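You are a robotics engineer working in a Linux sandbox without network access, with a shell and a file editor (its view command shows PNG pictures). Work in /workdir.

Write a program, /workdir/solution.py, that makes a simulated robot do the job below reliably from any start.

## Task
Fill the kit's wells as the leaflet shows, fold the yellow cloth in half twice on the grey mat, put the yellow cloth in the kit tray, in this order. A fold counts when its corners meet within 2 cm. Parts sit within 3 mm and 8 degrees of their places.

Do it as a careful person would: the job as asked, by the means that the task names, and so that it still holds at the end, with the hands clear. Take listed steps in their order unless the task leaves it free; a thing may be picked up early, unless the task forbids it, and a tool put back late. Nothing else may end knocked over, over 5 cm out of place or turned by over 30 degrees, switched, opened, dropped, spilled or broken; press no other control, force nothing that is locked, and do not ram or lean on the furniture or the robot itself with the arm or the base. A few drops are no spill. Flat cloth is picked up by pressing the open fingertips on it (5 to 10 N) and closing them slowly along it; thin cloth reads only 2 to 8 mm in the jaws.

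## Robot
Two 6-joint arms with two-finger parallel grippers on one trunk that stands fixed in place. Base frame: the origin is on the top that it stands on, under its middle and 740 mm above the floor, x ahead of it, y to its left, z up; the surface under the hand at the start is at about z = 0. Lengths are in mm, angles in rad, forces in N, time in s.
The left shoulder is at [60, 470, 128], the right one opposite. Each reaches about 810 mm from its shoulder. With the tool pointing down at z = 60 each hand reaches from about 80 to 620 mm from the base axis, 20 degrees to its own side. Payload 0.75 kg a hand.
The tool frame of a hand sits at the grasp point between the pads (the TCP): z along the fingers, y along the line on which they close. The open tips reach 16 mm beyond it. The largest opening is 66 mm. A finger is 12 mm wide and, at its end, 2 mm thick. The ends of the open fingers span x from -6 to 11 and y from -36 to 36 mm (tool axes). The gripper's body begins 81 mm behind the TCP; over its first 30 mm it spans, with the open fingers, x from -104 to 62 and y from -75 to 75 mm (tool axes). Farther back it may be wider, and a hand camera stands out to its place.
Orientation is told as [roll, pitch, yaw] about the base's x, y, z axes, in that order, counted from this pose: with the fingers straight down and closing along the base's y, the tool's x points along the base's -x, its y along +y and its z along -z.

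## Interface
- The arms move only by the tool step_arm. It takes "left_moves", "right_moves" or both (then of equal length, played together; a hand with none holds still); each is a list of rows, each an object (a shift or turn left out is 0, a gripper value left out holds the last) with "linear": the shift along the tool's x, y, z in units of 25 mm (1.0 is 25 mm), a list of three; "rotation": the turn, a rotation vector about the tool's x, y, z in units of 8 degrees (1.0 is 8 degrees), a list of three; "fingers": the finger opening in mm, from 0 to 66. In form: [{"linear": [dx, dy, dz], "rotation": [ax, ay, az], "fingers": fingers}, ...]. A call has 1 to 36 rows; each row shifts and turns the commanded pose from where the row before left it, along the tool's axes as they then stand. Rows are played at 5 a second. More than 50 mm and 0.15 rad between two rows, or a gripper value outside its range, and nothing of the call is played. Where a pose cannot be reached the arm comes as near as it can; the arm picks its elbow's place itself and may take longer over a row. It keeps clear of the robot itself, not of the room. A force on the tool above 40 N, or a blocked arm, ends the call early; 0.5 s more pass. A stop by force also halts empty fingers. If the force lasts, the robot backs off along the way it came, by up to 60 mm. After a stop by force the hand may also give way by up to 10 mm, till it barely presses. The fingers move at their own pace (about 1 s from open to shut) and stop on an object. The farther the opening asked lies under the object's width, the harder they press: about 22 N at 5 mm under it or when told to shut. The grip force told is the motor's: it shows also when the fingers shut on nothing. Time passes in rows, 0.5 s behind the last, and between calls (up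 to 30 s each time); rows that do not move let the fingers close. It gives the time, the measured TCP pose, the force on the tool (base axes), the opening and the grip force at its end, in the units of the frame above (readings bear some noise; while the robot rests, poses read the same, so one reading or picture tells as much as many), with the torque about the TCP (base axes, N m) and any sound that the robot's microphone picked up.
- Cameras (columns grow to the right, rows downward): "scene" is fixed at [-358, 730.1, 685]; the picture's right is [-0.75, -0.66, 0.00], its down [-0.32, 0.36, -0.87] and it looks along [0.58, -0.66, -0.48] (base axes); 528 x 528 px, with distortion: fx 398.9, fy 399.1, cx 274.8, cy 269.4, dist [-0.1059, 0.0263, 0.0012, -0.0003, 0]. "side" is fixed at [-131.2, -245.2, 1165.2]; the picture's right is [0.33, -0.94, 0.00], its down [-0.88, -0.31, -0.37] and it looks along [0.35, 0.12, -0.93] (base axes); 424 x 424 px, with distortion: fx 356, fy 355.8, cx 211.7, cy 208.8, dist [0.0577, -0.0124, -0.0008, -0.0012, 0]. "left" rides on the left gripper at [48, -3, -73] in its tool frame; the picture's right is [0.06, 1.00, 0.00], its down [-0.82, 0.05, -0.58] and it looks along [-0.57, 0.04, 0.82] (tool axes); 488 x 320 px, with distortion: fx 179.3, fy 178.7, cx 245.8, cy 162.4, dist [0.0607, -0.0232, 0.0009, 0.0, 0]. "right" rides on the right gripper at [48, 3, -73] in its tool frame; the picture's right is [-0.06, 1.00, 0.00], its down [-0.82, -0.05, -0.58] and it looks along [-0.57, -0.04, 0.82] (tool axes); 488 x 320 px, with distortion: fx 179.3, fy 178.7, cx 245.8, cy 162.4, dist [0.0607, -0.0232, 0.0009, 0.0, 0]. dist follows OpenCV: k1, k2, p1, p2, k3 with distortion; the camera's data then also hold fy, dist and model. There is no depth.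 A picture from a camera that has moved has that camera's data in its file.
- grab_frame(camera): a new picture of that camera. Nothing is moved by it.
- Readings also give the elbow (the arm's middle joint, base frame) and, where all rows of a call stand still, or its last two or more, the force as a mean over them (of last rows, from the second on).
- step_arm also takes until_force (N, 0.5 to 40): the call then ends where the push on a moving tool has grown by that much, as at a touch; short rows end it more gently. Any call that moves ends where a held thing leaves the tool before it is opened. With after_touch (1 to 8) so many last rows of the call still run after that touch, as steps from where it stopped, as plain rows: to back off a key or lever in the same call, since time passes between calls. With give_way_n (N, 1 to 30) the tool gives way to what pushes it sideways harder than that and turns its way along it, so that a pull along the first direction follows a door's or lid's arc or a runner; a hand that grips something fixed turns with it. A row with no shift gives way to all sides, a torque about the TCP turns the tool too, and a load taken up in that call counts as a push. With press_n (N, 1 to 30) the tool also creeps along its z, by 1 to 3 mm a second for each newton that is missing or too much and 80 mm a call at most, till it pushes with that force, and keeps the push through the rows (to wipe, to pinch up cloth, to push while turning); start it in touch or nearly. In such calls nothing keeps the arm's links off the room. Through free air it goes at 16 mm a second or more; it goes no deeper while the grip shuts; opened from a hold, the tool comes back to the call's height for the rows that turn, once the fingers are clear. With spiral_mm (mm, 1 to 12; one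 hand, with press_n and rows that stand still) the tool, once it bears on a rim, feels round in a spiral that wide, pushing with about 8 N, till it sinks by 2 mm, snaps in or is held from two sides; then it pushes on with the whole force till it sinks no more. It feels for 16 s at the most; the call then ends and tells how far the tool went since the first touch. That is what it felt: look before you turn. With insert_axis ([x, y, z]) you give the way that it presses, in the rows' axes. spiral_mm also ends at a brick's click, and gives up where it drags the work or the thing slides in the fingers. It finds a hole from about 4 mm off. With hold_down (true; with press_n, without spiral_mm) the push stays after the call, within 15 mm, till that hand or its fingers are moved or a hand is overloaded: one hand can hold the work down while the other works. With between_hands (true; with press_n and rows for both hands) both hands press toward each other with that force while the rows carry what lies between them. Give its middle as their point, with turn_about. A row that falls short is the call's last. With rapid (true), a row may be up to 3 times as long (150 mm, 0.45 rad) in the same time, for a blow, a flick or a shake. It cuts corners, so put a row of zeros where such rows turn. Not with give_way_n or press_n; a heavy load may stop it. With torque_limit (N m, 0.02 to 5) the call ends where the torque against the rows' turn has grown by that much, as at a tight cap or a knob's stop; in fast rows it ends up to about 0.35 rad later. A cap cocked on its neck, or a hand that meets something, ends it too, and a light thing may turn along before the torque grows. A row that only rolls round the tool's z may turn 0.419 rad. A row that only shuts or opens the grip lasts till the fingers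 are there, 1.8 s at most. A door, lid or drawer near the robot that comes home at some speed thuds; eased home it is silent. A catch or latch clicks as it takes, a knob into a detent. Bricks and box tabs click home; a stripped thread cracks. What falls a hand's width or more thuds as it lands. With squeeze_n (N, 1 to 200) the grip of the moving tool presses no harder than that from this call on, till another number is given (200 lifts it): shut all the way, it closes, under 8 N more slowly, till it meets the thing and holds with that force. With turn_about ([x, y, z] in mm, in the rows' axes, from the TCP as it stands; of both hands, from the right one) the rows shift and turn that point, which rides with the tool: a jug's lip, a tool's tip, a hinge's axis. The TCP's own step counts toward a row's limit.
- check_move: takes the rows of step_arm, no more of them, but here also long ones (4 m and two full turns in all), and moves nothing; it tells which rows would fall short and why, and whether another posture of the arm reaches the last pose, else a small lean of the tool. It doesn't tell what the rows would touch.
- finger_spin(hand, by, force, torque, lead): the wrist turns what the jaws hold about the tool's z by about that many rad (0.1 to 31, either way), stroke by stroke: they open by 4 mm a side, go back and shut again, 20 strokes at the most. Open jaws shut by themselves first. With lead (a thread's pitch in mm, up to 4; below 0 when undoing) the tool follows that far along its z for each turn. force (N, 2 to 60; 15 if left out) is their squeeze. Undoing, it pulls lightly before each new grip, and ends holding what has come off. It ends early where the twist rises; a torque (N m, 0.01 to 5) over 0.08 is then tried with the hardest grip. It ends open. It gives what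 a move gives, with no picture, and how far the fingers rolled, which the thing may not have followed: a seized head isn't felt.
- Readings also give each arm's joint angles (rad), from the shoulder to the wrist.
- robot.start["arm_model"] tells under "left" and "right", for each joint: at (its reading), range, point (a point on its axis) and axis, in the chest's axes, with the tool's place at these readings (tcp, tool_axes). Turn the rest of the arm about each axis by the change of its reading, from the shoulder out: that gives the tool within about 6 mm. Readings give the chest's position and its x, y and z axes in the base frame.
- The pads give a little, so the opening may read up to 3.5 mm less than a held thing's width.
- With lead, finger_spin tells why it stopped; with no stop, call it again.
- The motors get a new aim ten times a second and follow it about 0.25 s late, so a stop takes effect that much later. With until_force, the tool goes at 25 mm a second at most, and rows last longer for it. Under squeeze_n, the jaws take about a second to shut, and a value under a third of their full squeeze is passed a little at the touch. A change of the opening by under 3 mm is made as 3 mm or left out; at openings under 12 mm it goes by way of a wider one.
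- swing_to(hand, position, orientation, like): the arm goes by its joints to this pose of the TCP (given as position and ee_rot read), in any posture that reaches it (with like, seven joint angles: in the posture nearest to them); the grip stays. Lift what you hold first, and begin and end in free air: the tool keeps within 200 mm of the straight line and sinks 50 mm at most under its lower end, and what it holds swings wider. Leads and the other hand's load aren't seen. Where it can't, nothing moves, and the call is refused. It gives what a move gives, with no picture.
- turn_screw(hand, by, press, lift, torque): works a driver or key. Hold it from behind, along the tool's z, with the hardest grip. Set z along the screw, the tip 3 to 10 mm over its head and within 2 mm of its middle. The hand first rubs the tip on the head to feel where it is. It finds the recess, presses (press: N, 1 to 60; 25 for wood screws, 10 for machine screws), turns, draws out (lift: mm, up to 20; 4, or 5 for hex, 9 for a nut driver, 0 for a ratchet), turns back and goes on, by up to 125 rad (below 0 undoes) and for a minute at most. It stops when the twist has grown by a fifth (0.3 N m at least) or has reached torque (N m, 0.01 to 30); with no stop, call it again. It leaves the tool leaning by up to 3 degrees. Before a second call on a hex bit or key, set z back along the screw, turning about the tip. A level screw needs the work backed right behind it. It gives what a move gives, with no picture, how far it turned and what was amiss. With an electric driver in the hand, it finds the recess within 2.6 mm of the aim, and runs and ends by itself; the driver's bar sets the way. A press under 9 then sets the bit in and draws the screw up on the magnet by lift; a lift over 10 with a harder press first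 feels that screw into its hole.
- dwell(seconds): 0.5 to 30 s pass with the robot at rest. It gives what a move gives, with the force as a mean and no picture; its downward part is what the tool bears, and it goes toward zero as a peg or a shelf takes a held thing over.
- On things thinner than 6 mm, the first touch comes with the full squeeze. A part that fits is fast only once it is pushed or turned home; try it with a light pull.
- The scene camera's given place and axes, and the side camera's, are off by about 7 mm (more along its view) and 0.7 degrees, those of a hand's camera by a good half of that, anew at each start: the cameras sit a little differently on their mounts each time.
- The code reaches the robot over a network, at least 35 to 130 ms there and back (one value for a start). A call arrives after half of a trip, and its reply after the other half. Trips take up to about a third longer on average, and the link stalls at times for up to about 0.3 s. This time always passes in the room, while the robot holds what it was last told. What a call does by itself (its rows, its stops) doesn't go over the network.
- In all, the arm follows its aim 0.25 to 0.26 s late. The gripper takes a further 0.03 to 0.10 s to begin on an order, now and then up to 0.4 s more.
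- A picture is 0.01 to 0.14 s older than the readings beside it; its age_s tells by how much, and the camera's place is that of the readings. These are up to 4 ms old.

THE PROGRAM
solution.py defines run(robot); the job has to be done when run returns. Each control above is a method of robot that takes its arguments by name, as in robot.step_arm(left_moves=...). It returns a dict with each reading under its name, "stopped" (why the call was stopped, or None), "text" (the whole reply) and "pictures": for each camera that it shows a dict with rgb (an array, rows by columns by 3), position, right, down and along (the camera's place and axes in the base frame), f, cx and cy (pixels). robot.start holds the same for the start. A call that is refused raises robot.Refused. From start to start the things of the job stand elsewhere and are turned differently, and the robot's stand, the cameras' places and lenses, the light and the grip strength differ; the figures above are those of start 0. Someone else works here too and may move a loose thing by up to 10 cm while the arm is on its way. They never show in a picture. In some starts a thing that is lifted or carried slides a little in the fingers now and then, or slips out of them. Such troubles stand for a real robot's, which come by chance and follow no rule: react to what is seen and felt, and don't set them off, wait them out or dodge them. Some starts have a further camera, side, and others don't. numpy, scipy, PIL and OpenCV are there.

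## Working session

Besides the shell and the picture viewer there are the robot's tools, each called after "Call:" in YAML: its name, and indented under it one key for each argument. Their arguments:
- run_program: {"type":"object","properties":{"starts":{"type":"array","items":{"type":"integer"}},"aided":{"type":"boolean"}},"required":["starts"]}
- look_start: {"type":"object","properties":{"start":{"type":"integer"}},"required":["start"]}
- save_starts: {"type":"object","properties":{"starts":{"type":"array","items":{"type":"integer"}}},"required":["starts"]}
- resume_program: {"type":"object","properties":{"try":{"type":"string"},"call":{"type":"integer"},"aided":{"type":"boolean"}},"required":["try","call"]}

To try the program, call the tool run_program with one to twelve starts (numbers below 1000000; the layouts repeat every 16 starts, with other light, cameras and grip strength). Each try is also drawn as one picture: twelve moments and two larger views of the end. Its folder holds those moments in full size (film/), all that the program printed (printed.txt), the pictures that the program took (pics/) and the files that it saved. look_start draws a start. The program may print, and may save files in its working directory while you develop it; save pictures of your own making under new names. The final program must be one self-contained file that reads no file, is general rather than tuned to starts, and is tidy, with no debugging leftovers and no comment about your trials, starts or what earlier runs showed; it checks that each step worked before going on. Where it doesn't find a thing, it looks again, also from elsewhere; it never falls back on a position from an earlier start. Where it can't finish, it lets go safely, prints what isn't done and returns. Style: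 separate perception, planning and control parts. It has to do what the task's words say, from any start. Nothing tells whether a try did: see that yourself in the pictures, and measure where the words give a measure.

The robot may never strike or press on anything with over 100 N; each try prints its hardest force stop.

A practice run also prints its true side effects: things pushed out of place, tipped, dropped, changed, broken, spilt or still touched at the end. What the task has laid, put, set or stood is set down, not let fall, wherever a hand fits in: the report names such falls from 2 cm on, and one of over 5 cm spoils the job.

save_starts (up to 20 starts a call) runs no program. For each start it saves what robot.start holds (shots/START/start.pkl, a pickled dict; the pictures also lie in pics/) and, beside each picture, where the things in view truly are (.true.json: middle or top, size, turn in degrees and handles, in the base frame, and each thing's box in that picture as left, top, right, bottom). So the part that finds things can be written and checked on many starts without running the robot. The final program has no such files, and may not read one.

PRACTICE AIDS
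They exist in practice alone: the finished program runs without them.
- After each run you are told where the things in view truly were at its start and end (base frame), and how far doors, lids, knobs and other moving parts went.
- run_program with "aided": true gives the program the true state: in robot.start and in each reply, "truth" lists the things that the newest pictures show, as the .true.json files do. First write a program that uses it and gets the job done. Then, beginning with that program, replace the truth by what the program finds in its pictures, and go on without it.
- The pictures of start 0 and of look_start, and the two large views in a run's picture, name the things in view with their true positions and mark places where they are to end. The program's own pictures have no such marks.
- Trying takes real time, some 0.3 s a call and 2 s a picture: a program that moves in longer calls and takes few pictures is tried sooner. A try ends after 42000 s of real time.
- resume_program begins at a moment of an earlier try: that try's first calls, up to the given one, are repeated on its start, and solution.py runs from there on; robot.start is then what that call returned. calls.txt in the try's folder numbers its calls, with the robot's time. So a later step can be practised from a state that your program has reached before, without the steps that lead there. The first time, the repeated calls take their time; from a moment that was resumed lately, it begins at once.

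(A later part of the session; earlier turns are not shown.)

View /tmp/s.png

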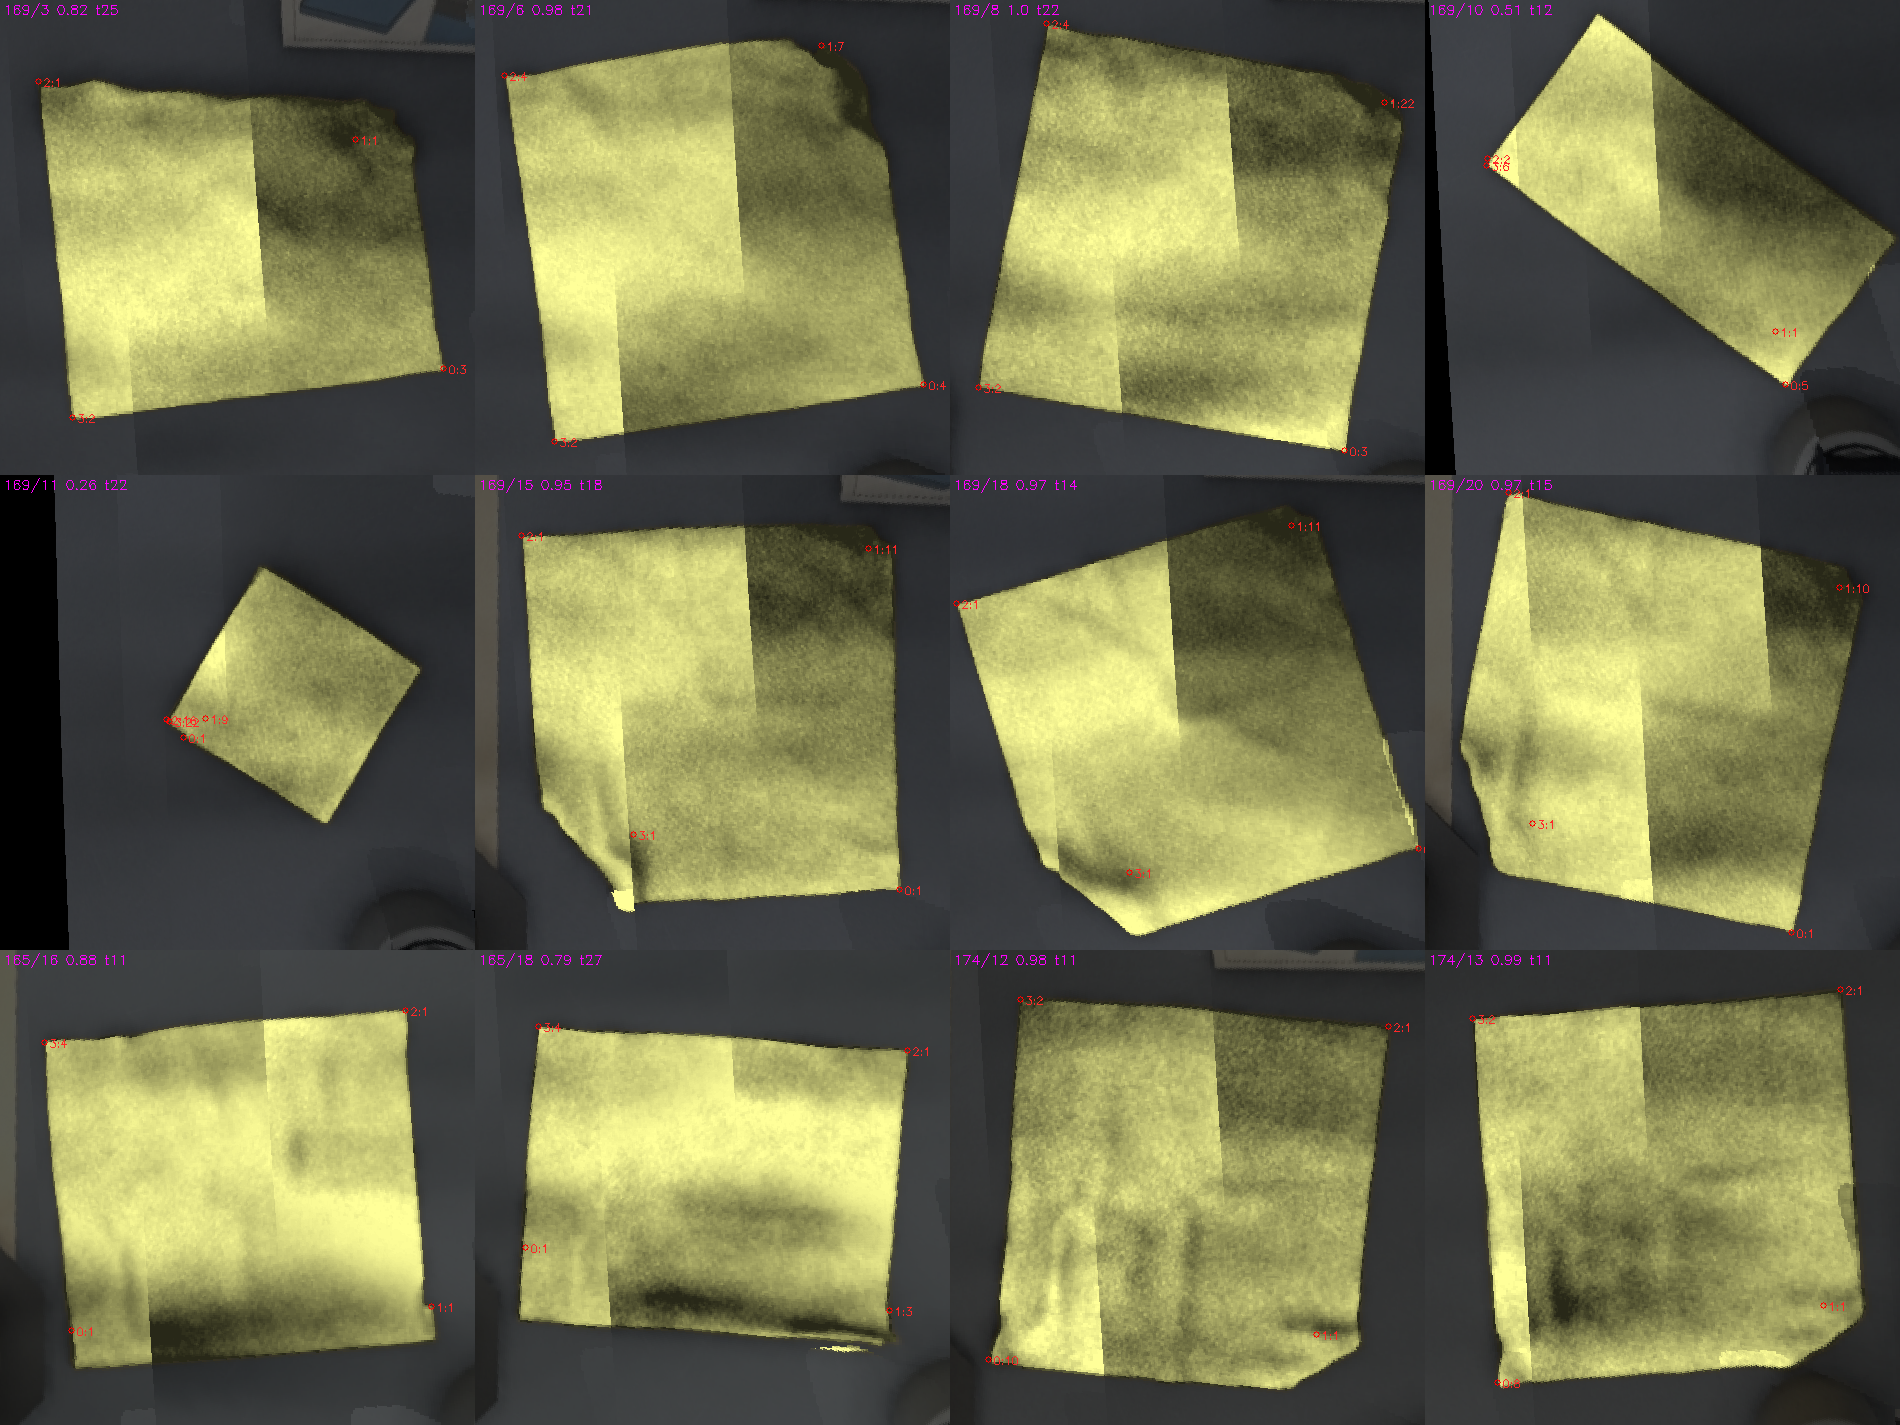

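```bash
cd /workdir && cat > dev/f2tab.py <<'E'
import re,glob,sys,ast,numpy as np
np.set_printoptions(linewidth=200)
for f in sorted(sum((glob.glob(f'/workdir/runs/{r}_start*/log.txt') for r in sys.argv[1:]),[])):
    pin=None; g=[]
    for l in open(f):
        if 'MOVE second fold' in l: g=[]; pin=None; mv=re.findall(r"'(left|right)': \(array\([^)]*\), array\(\[([^\]]*)\]",l); lean={n:round(np.degrees(np.arccos(-float(v.split(',')[2])/100))) for n,v in mv}
        if 'touch r' in l: touch=l.split('touch r')[1].strip()
        if 'pinched' in l: g.append(re.findall(r'([lr]) (-?\d+)N gap ([\d.]+)',l))
        m=re.search(r'second fold pinch (\[\[.*?\]\]) (\[\[.*?\]\]) (\[.*?\]) ([\d.]+)',l)
        if m: pin=[ast.literal_eval(x) for x in m.groups()]
        m=re.search(r'RESULT second fold pairs (\[.*?\]) C (\[\[.*?\]\]) ([\d.]+) \| seen \d+ (.*)',l)
        if m and pin:
            pairs,C,top=[ast.literal_eval(x) for x in m.groups()[:3]]; C=np.array(C); P,H=np.array(pin[0]),np.array(pin[1])
            o=np.lexsort((-P[:,2],P[:,0]<0)); P=P[o]; C=C[o]   # +x: T,B ; -x: T,B
            Tb,Bb,Tt,Bt=C
            print(f.split('/')[-2].replace('_start',' '),f'{pairs[-1]:3d}','asymT/B',P[0,0]+P[2,0]-2*H[0,0],P[1,0]+P[3,0]-2*H[0,0],'rot',P[1,1]-P[3,1],'lenT/B',P[0,0]-P[2,0],P[1,0]-P[3,0],'z',H[:,2],'g',g[0][0][2],pin[2],'lean',lean['right'],lean['left'],'| halves',(Bt-Bb)[:2],'Tt',(Tt-Bt)[:2],'Tb',(Tb-Bb)[:2],'top',int(top),m.group(4))
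E
python3 dev/f2tab.py 039 040 041
```

```text
040 151  16 asymT/B 0 -7 rot -3 lenT/B 230 229 z [13 22] g 5.2 [4.8, 5.2] lean 22 0 | halves [ 1 -4] Tt [ 5 -6] Tb [14 -9] top 24 [148, 150, 152, 156] 1.3 4.7 ok
040 151  16 asymT/B 3 -4 rot -6 lenT/B 225 228 z [ 8 23] g 5.2 [4.4, 5.2] lean 22 0 | halves [-6  3] Tt [2 1] Tb [ 8 -2] top 20 [148, 150, 152, 158] 3.4 7.0 ok
040 152  42 asymT/B 15 26 rot 22 lenT/B 217 232 z [ 8 28] g 1.9 [7.4, 1.9] lean 22 22 | halves [ 34 -21] Tt [ 1 -1] Tb [24 -8] top 25 [143, 145, 169, 177] 12.9 22.8 not
040 154   8 asymT/B 0 -3 rot -4 lenT/B 226 231 z [ 8 20] g 4.8 [5.2, 4.6] lean 22 0 | halves [-1  2] Tt [ 7 -4] Tb [6 0] top 19 [149, 149, 152, 153] 0.6 3.4 ok
040 155  15 asymT/B -6 -4 rot -7 lenT/B 232 234 z [14 16] g 4.1 [4.8, 3.0] lean 22 0 | halves [-4  3] Tt [ 5 -2] Tb [10  0] top 16 [147, 150, 152, 154] 2.4 2.9 ok
040 155  16 asymT/B -4 -1 rot -2 lenT/B 230 233 z [10 18] g 5.2 [4.8, 5.2] lean 28 0 | halves [-5  2] Tt [14 -8] Tb [10 -1] top 21 [149, 149, 150, 160] 2.4 6.5 not
040 156  21 asymT/B -1 -3 rot -5 lenT/B 229 235 z [ 7 17] g 3.1 [4.3, 3.1] lean 22 0 | halves [-12  10] Tt [2 2] Tb [7 1] top 21 [145, 151, 152, 159] 4.2 8.8 not
040 156  20 asymT/B -10 -1 rot -5 lenT/B 224 231 z [13 24] g 3.1 [4.9, 3.1] lean 22 0 | halves [-6  4] Tt [ 5 -4] Tb [14  2] top 18 [146, 151, 151, 152] 3.2 3.3 ok
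040 157  16 asymT/B 2 -4 rot -1 lenT/B 224 232 z [13 17] g 4.5 [3.9, 4.5] lean 22 0 | halves [-3 -2] Tt [6 3] Tb [12 -2] top 18 [151, 151, 152, 154] 1.6 3.5 ok
040 158  20 asymT/B -9 -5 rot -11 lenT/B 227 231 z [ 8 18] g 3.6 [4.6, 3.6] lean 28 0 | halves [0 3] Tt [ 3 -2] Tb [17 -5] top 17 [147, 150, 154, 156] 3.6 5.1 ok
040 158  22 asymT/B -10 -4 rot -1 lenT/B 208 196 z [10 16] g 6.6 [4.3, 3.6] lean 28 0 | halves [-2  4] Tt [-15   6] Tb [ 2 -1] top 23 [148, 153, 154, 159] 4.6 12.7 not
040 159  11 asymT/B -4 -5 rot 0 lenT/B 226 229 z [11 20] g 4.6 [5.1, 4.4] lean 22 0 | halves [-2  0] Tt [ 3 -2] Tb [5 2] top 13 [147, 148, 151, 152] 1.8 2.3 ok
040 159  17 asymT/B -12 -7 rot -4 lenT/B 224 229 z [ 8 22] g 3.0 [4.4, 3.0] lean 22 0 | halves [-3  2] Tt [5 0] Tb [13 -1] top 18 [147, 150, 151, 155] 3.0 3.0 ok
040 160  14 asymT/B -2 -10 rot 1 lenT/B 230 232 z [ 7 17] g 3.4 [4.8, 2.9] lean 22 0 | halves [-7 -3] Tt [6 0] Tb [ 6 -5] top 16 [148, 149, 152, 155] 1.9 2.5 ok
040 160  13 asymT/B -3 1 rot 6 lenT/B 221 219 z [14 23] g 2.9 [4.8, 2.9] lean 22 0 | halves [ 1 -8] Tt [-3  4] Tb [11 -2] top 17 [146, 151, 152, 154] 2.5 4.1 ok
040 161  16 asymT/B 4 3 rot 4 lenT/B 220 229 z [11 22] g 4.4 [4.8, 4.0] lean 22 0 | halves [-7 -5] Tt [3 0] Tb [ 9 -1] top 27 [146, 151, 152, 152] 2.6 3.2 ok
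040 162  14 asymT/B -5 -5 rot 0 lenT/B 227 233 z [10 16] g 3.6 [4.9, 3.2] lean 14 8 | halves [-1 -3] Tt [ 5 -3] Tb [12  1] top 17 [147, 151, 153, 153] 1.6 2.6 ok
040 162  17 asymT/B -7 -4 rot -2 lenT/B 227 234 z [14 19] g 3.7 [4.8, 3.6] lean 14 22 | halves [-3  1] Tt [8 1] Tb [14 -3] top 21 [146, 149, 152, 152] 2.6 3.9 ok
041 163  24 asymT/B 8 2 rot 1 lenT/B 218 224 z [13 21] g 6.2 [4.7, 3.1] lean 22 0 | halves [-2 -6] Tt [10 -8] Tb [6 9] top 29 [146, 147, 151, 154] 3.0 6.3 ok
041 164  17 asymT/B 3 -1 rot -2 lenT/B 225 225 z [15 18] g 5.0 [4.3, 4.6] lean 22 0 | halves [ 0 -1] Tt [ 12 -10] Tb [7 2] top 26 [147, 151, 154, 158] 3.8 8.6 ok
041 165  16 asymT/B -1 0 rot 2 lenT/B 231 234 z [15 23] g 3.1 [4.2, 3.1] lean 22 0 | halves [-5 -3] Tt [1 1] Tb [11 -3] top 20 [148, 149, 152, 152] 1.2 2.3 ok
041 166  25 asymT/B -10 -4 rot -4 lenT/B 230 226 z [15 20] g 3.6 [4.0, 2.3] lean 22 0 | halves [1 2] Tt [-6  3] Tb [17 -5] top 32 [147, 147, 158, 159] 4.4 11.9 ok
041 166  10 asymT/B -2 6 rot -3 lenT/B 230 220 z [11 22] g 4.8 [4.6, 4.8] lean 22 0 | halves [ 7 -1] Tt [-9 -2] Tb [ 7 -3] top 23 [146, 149, 152, 155] 2.1 4.4 ok
041 167  19 asymT/B -17 -2 rot -1 lenT/B 225 232 z [13 15] g 5.3 [4.6, 5.1] lean 22 0 | halves [ 0 -4] Tt [0 4] Tb [15 -4] top 19 [147, 150, 151, 152] 2.2 3.4 ok
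041 167  12 asymT/B -11 -8 rot -2 lenT/B 233 234 z [16 16] g 6.4 [5.9, 6.2] lean 22 0 | halves [-1 -1] Tt [ 3 -3] Tb [9 0] top 19 [148, 149, 151, 155] 2.0 2.8 ok
041 168  10 asymT/B 4 -1 rot 4 lenT/B 232 235 z [13 20] g 5.4 [5.7, 5.4] lean 28 22 | halves [ 1 -2] Tt [3 2] Tb [ 5 -2] top 13 [149, 149, 151, 153] 2.0 2.0 ok
041 168  14 asymT/B -2 0 rot 0 lenT/B 232 234 z [15 15] g 7.0 [6.2, 4.9] lean 22 22 | halves [-2  2] Tt [0 0] Tb [11  3] top 18 [148, 150, 151, 151] 2.4 3.1 ok
041 169  32 asymT/B 0 -19 rot 21 lenT/B 228 215 z [12 25] g 5.5 [5.1, 5.5] lean 14 22 | halves [-23 -19] Tt [ 2 -1] Tb [ -3 -23] top 22 [147, 151, 151, 151] 2.1 3.8 ok
041 170  16 asymT/B 5 -1 rot -7 lenT/B 225 231 z [12 15] g 3.4 [4.2, 3.1] lean 22 0 | halves [-4  1] Tt [4 1] Tb [11 -2] top 20 [145, 152, 153, 153] 2.9 3.9 ok
041 170  18 asymT/B -1 -1 rot -7 lenT/B 225 231 z [13 17] g 2.9 [3.6, 2.9] lean 22 0 | halves [-3  3] Tt [ 4 -1] Tb [15 -1] top 22 [146, 149, 150, 153] 3.5 2.9 ok
041 171  38 asymT/B 24 23 rot 17 lenT/B 214 221 z [14 16] g 4.8 [4.2, 4.5] lean 28 0 | halves [ 29 -20] Tt [ 1 -2] Tb [11 -6] top 26 [144, 145, 165, 168] 10.9 17.7 not
041 173  16 asymT/B 3 -2 rot 2 lenT/B 229 234 z [14 20] g 4.2 [4.6, 4.0] lean 22 0 | halves [ 0 -4] Tt [5 2] Tb [16 -4] top 17 [148, 149, 151, 152] 2.5 2.8 ok
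041 174  16 asymT/B 0 -6 rot 1 lenT/B 224 232 z [14 23] g 2.9 [4.2, 2.9] lean 22 8 | halves [-5 -2] Tt [ 4 -4] Tb [10  1] top 20 [147, 149, 152, 153] 1.7 2.1 ok
041 174  15 asymT/B -4 -5 rot -3 lenT/B 228 233 z [12 17] g 3.1 [6.0, 3.1] lean 22 8 | halves [0 1] Tt [2 1] Tb [10 -2] top 17 [146, 151, 151, 152] 1.5 3.4 ok
```

```bash
cd /workdir; tail -5 /tmp/cal1.txt; wc -l /tmp/cal1.txt /tmp/cal0.txt; wc -l src/*.py; ps aux | grep python | head
```

```text
025_start60 16 [222, 901, 170, 1348] [147.0, 149.0] [9.0, 3.0] [([(322, 260), (405, 280), (129, 190), (336, 295), (147, 149)],), (np.int64(2633),)]
025_start61 16 [219, 901, 167, 1304] [146.0, 150.0] [6.0, 1.0] [([(392, 276), (393, 276), (313, 253), (263, 367), (223, 193)],), (np.int64(2591),)]
025_start62 16 [217, 1002, 136, 1360] [147.0, 149.0] [-4.0, -0.0] [([(360, 270), (359, 270), (266, 246), (242, 393), (188, 191)],), (np.int64(2714),)]
025_start63 16 [218, 883, 139, 1308] [147.0, 150.0] [-0.0, 2.0] [([(364, 271), (371, 272), (182, 241), (244, 376), (112, 172)],), (np.int64(2544),)]
025_start64 16 [237, 916, 159, 1270] [147.0, 149.0] [-1.0, 0.0] [([(397, 268), (388, 270), (329, 253), (261, 375), (214, 193)],), (np.int64(2582),)]
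   18 /tmp/cal1.txt
  128 /tmp/cal0.txt
  146 total
   254 src/10_geometry.py
    55 src/20_parts.py
   222 src/30_views.py
   201 src/35_scene.py
   133 src/40_find_parts.py
   168 src/45_find_cloth.py
   225 src/50_paths.py
   453 src/55_cloth_plans.py
   267 src/60_control.py
   146 src/65_grips.py
    49 src/80_job.py
   168 src/82_kit.py
   109 src/84_cloth.py
  2450 total
agent    28170  0.0  0.0   3616  2152 ?        R    22:21   0:00 grep python
```

```bash
cd /workdir; cat src/84_cloth.py
```

```text
# ======================================================================================
# The job: the cloth
# ======================================================================================

class Cloth:
    """Opens and folds the cloth and lays it in the tray, judging from its outline after each move what has to come next."""

    FORM_AFTER = {"pull": SHEET, "spread away": SHEET, "spread near": SHEET, "first fold": STRIP, "peel": STRIP,
                  "second fold": PACKET, "smooth": NEAT_PACKET}
    MOST_MOVES = 80

    def __init__(self, driver, scene, outline):
        self.driver, self.scene, self.outline = driver, scene, outline
        self.grips, self.planner = Grips(driver, scene), ClothPlanner(driver.arms, scene)
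        self.form, self.spoilt, self.made, self.left_at = SHEET, False, [], []
        self.moves_left = self.MOST_MOVES
        self.look(outline.centre)

    def fold_twice(self):
        self.work_till(lambda: self.form == NEAT_PACKET and not self.spoilt)

    def stow(self):
        """Lays the packet in the tray, and tells whether its folds have held."""
        self.work_till(lambda: self.spoilt or self.outline.lies_in_bay(self.scene.tray))
        return not self.spoilt

    def work_till(self, is_done):
        failures, shifted = 0, False
        while self.moves_left:
            self.moves_left -= 1
            moves = list(itertools.islice(self.planner.next_moves(self.outline, self.form, self.spoilt, self.made, self.left_at), failures + 1))
            if not moves:
                if self.spoilt or self.form == SHEET:
                    raise Unfinished("the hands can't get at the cloth")
                self.spoilt = True
                continue
            move, spot = moves[-1], self.outline.centre
            LOG("MOVE", move.kind, round(merit_of(move.sweeps)), {n: (s.poses[0](TIP), np.round(s.poses[0].R[:, 2] * 100), np.round(s.poses[-1].R[:, 2] * 100)) for n, s in move.sweeps.items()})
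            try:
                self.grips.approach(move.sweeps)
                shifted = not shifted and any(self.outline.has_moved(self.driver.look(name)) for name in move.sweeps)
                if not shifted:
                    self.make(move)
                    failures, spot = 0, move.middle
            except Hindered as reason:
                LOG("HINDERED", reason)
                failures += 1
            self.look(spot)
            self.spoilt = self.form != SHEET and (self.spoilt or not self.outline.has_form(self.form))
            if is_done():
                return
        raise Unfinished("the cloth doesn't come to lie as it should")

    def make(self, move):
        try:
            self.grips.drag(move) if move.is_drag else self.grips.lay(move)
        except Hindered:
            self.grips.give_up(move.sweeps)
            raise
        self.form = self.FORM_AFTER.get(move.kind, self.form)
        self.made = [move.kind] if self.spoilt else self.made + [move.kind]
        self.left_at = [move.sweeps[name].poses[-1](TIP) for name in sorted(move.sweeps)]

    def look(self, spot):
        """Finds the cloth's outline round a spot; looks on where it goes out of sight, and elsewhere if it isn't there."""
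        views, elsewhere, unsure = [], list(SEARCH_SPOTS), 0
        while unsure < 3:
            name = "right" if spot[1] < -100 else "left"
            self.grips.park(OTHER[name])
            for pose in cloth_lookouts(self.driver.arms[name], spot, {SHEET: 150, STRIP: 90}.get(self.form, 70)):
                with contextlib.suppress(Hindered):
                    self.driver.swing(self.scene, name, pose, FULL_GAP)
                views.append(self.driver.look(name))
            self.outline = Outline(views, self.scene, spot, 400, 2)
            if self.outline.area < 0.05 * CLOTH_SIDE ** 2:
                if not elsewhere:
                    raise Unfinished("the cloth can't be found")
                spot, views = elsewhere.pop(), []
            elif self.outline.sure.mean() > 0.97:
                break
            else:
                spot, unsure = self.outline.points[~self.outline.sure].mean(0), unsure + 1
        LOOKED(self, len(views))


# ======================================================================================
# The job as a whole
# ======================================================================================

def run(robot):
    driver, undone = Driver(robot), ["fill the wells", "fold the cloth twice", "put the folded cloth in the tray"]
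    try:
        scene, outline = survey(driver)
        kit = Kit(driver, scene)
        kit.fill()
        undone.pop(0)
        cloth, stowed = Cloth(driver, scene, outline), False
        while not stowed:
            cloth.fold_twice()
            kit.check_tray()
            stowed = cloth.stow()
        print("Done: the wells are filled, and the cloth is folded twice and lies in the tray.")
    except Exception as reason:
        LOG(__import__("traceback").format_exc())
        print(f"Not done: {', '.join(undone)}.  Reason: {reason}.")
        with contextlib.suppress(robot.Refused):
            driver.retire()
```

```bash
cd /workdir; cat src/65_grips.py
```

```text
class Grips:
    """The hands as they drag, pinch, carry and release the cloth."""

    def __init__(self, driver, scene):
        self.driver, self.scene, self.hands = driver, scene, driver.hands

    def park(self, name):
        """Takes a hand out of the other's way; that one gives way first if it has to."""
        try:
            if norm(self.hands[name].goal.p - PARKS[name].p) > 30:
                self.driver.swing(self.scene, name, PARKS[name], FULL_GAP)
        except Hindered:
            for each in (OTHER[name], name):
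                self.driver.swing(self.scene, each, PARKS[each], FULL_GAP)

    def approach(self, sweeps):
        """Brings the hands above their first stops."""
        if "right" not in sweeps:
            self.park("right")
        elif norm((self.hands["left"].goal.p - sweeps["right"].poses[0].p)[:2]) < 300:
            self.park("left")
        for name in sorted(sweeps, reverse=True):
            self.driver.swing(self.scene, name, sweeps[name].poses[0].shifted(HOVER * Z), sweeps[name].gap)

    def hover(self, sweeps, height):
        goals = {name: sweep.poses[0].shifted(height * Z) for name, sweep in sweeps.items()}
        if any(norm(self.hands[name].goal.p - goal.p) > 1 for name, goal in goals.items()) and self.driver.move(goals, speed=120):
            raise Hindered("a hand met something")

    def set_down(self, sweeps, tolerance, force):
        """Presses the fingertips on the cloth with a force; with none, they just stand at their height."""
        above = {name: sweep.poses[0].shifted(12 * Z) for name, sweep in sweeps.items()}
        self.hover(sweeps, 32)
        for name in sweeps:
            self.hands[name].accept()
        if self.driver.move(above, speed=50):
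            raise Hindered("a hand met something")
        self.driver.settle(above, tolerance=tolerance, tries=4, upright=0 if force else 1)
        self.driver.move({name: sweep.poses[0] for name, sweep in sweeps.items()}, speed=25)
        LOG("touch", *[f"{name[0]} {(sweep.poses[0].inverse()(self.hands[name].pose(TIP)) - TIP) * [1, -sweep.side, -1]}" for name, sweep in sweeps.items()])
        if force:
            self.driver.press(sweeps, force)
        else:
            self.driver.settle({name: sweep.poses[0] for name, sweep in sweeps.items()}, tolerance=1.6, upright=1.6)
            LOG("stands", *[f"{name[0]} {self.hands[name].pose(TIP) - sweep.poses[0](TIP)}" for name, sweep in sweeps.items()])

    def drag(self, move):
        """Draws the cloth along under the fingertips."""
        self.set_down(move.sweeps, 3.0, move.force)
        self.driver.move({name: sweep.poses[1] for name, sweep in move.sweeps.items()}, speed=60)
        self.driver.relax()
        self.lift(move.sweeps)

    def lay(self, move):
        """Grasps the cloth, takes it through the stops and lets go."""
        if move.kind == "second fold":
            self.pinch_in_turn(move.sweeps, move.force)
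        elif move.kind in ("smooth", "stow"):
            self.clasp(move.sweeps, move.force)
        elif move.force:
            self.pinch(move.sweeps, move.force)
        else:
            self.skim(move.sweeps, np.inf if move.kind == "peel" else 3.55)
        SNAP(move.kind + " pinch")
        self.carry(move.sweeps, slice(1, move.summit + 1))
        SNAP(move.kind + " hang")
        self.carry(move.sweeps, slice(move.summit + 1, None))
        self.driver.settle({name: sweep.poses[-1] for name, sweep in move.sweeps.items()}, tolerance=1.5, tries=2, upright=1)
        SNAP(move.kind + " land")
        self.let_go(move.sweeps, PACKET_DRAW if move.kind in ("second fold", "smooth") else DRAW_OFF)
        SNAP(move.kind + " left")

    def pinch(self, sweeps, force):
        """Presses the open fingertips on the cloth and shuts them along it."""
        self.set_down(sweeps, 1.0, force)
        self.driver.shut_slowly(sweeps)
        self.check_hold(sweeps)

    def skim(self, sweeps, thickest):
        """Shuts the fingers a little lower each time till they have a good hold, which so is on the top layer alone."""
        self.set_down(sweeps, 1.0, 0)
        names = list(sweeps)
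        while names:
            self.driver.shut_slowly(names)
            LOG("skim", *[f"{name[0]} z {self.hands[name].pose(hand_points(8))[:, 2].min():.1f} gap {self.hands[name].gap}" for name in names])
            names = [name for name in names if self.hands[name].gap < 1.75 and self.hands[name].goal(TIP)[2] > -2.5]
            if names:
                self.driver.grip({name: sweeps[name].gap for name in names})
                self.driver.move({name: self.hands[name].goal.shifted(-Z) for name in names}, speed=20)
        self.check_hold(sweeps)
        if max(self.hands[name].gap for name in sweeps) > thickest:
            raise Hindered("a hand has caught more than the top layer")

    def pinch_in_turn(self, sweeps, force):
        """Pinches the closed edge and draws it on, so that the table's drag arches both layers up to the open edge, and shuts on them there."""
        right, left = sweeps["right"], sweeps["left"]
        self.hover(sweeps, 45)
        self.pinch({"right": right}, force)
        raised = right.poses[0].shifted(ARCH_HEIGHTS["right"] * Z)
        self.driver.move({"right": [raised, right.poses[1]], "left": [self.hands["left"].goal, left.poses[1].shifted(40 * Z)]}, 40, {"left": ARCH_GAP})
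        SNAP("tent")
        self.driver.move({"left": left.poses[1]}, speed=50)
        self.driver.settle({"left": left.poses[1]}, tolerance=1.5, tries=2, upright=1)
        SNAP("tent down")
        self.driver.shut_slowly(["left"])
        self.check_hold(sweeps)

    def clasp(self, sweeps, force):
        """Shuts the outer finger on a fold that lies before the inner one."""
        self.set_down(sweeps, 1.2, force)
        SNAP("clasp down")
        self.driver.slide_fingers({name: sweep.side for name, sweep in sweeps.items()}, 0)
        self.check_hold(sweeps)

    def check_hold(self, names):
        self.driver.relax()
        LOG("pinched", *[f"{name[0]} {round(self.hands[name].force[2])}N gap {self.hands[name].gap}" for name in names])
        if min(self.hands[name].gap for name in names) < 0.7:
            raise Hindered("a hand has missed the cloth")

    def carry(self, sweeps, stops):
        """Takes the hands through some of their stops together, to the end even if the cloth slips from one."""
        routes = {name: sweep.poses[stops] for name, sweep in sweeps.items()}
        for _ in range(4):
            if not self.driver.move(routes, speed=105):
                return
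            passed = min(np.argmin([norm(pose.p - self.hands[name].pose.p) for pose in route]) for name, route in routes.items())
            routes = {name: route[passed:] for name, route in routes.items()}

    def let_go(self, sweeps, draw):
        """Opens the hands a little and draws them on by some way, so that the pinched ridge leans or falls over as a fold."""
        self.driver.grip({name: self.hands[name].gap + RELEASE_GAP for name in sweeps})
        self.driver.move({name: self.hands[name].goal.shifted(3 * Z - draw * sweep.side * unit(sweep.poses[-1].R[:, 1] * [1, 1, 0]))
                          for name, sweep in sweeps.items()}, speed=60)
        self.lift(sweeps)

    def give_up(self, sweeps):
        """Smooths out what the hands have pinched, and leaves them clear of it."""
        self.driver.relax()
        self.driver.slide_fingers(dict.fromkeys(sweeps, 0), max(sweep.gap for sweep in sweeps.values()) + 4)
        self.lift(sweeps)

    def lift(self, names):
        self.driver.move({name: self.hands[name].goal.shifted(70 * Z) for name in names}, speed=80)
```

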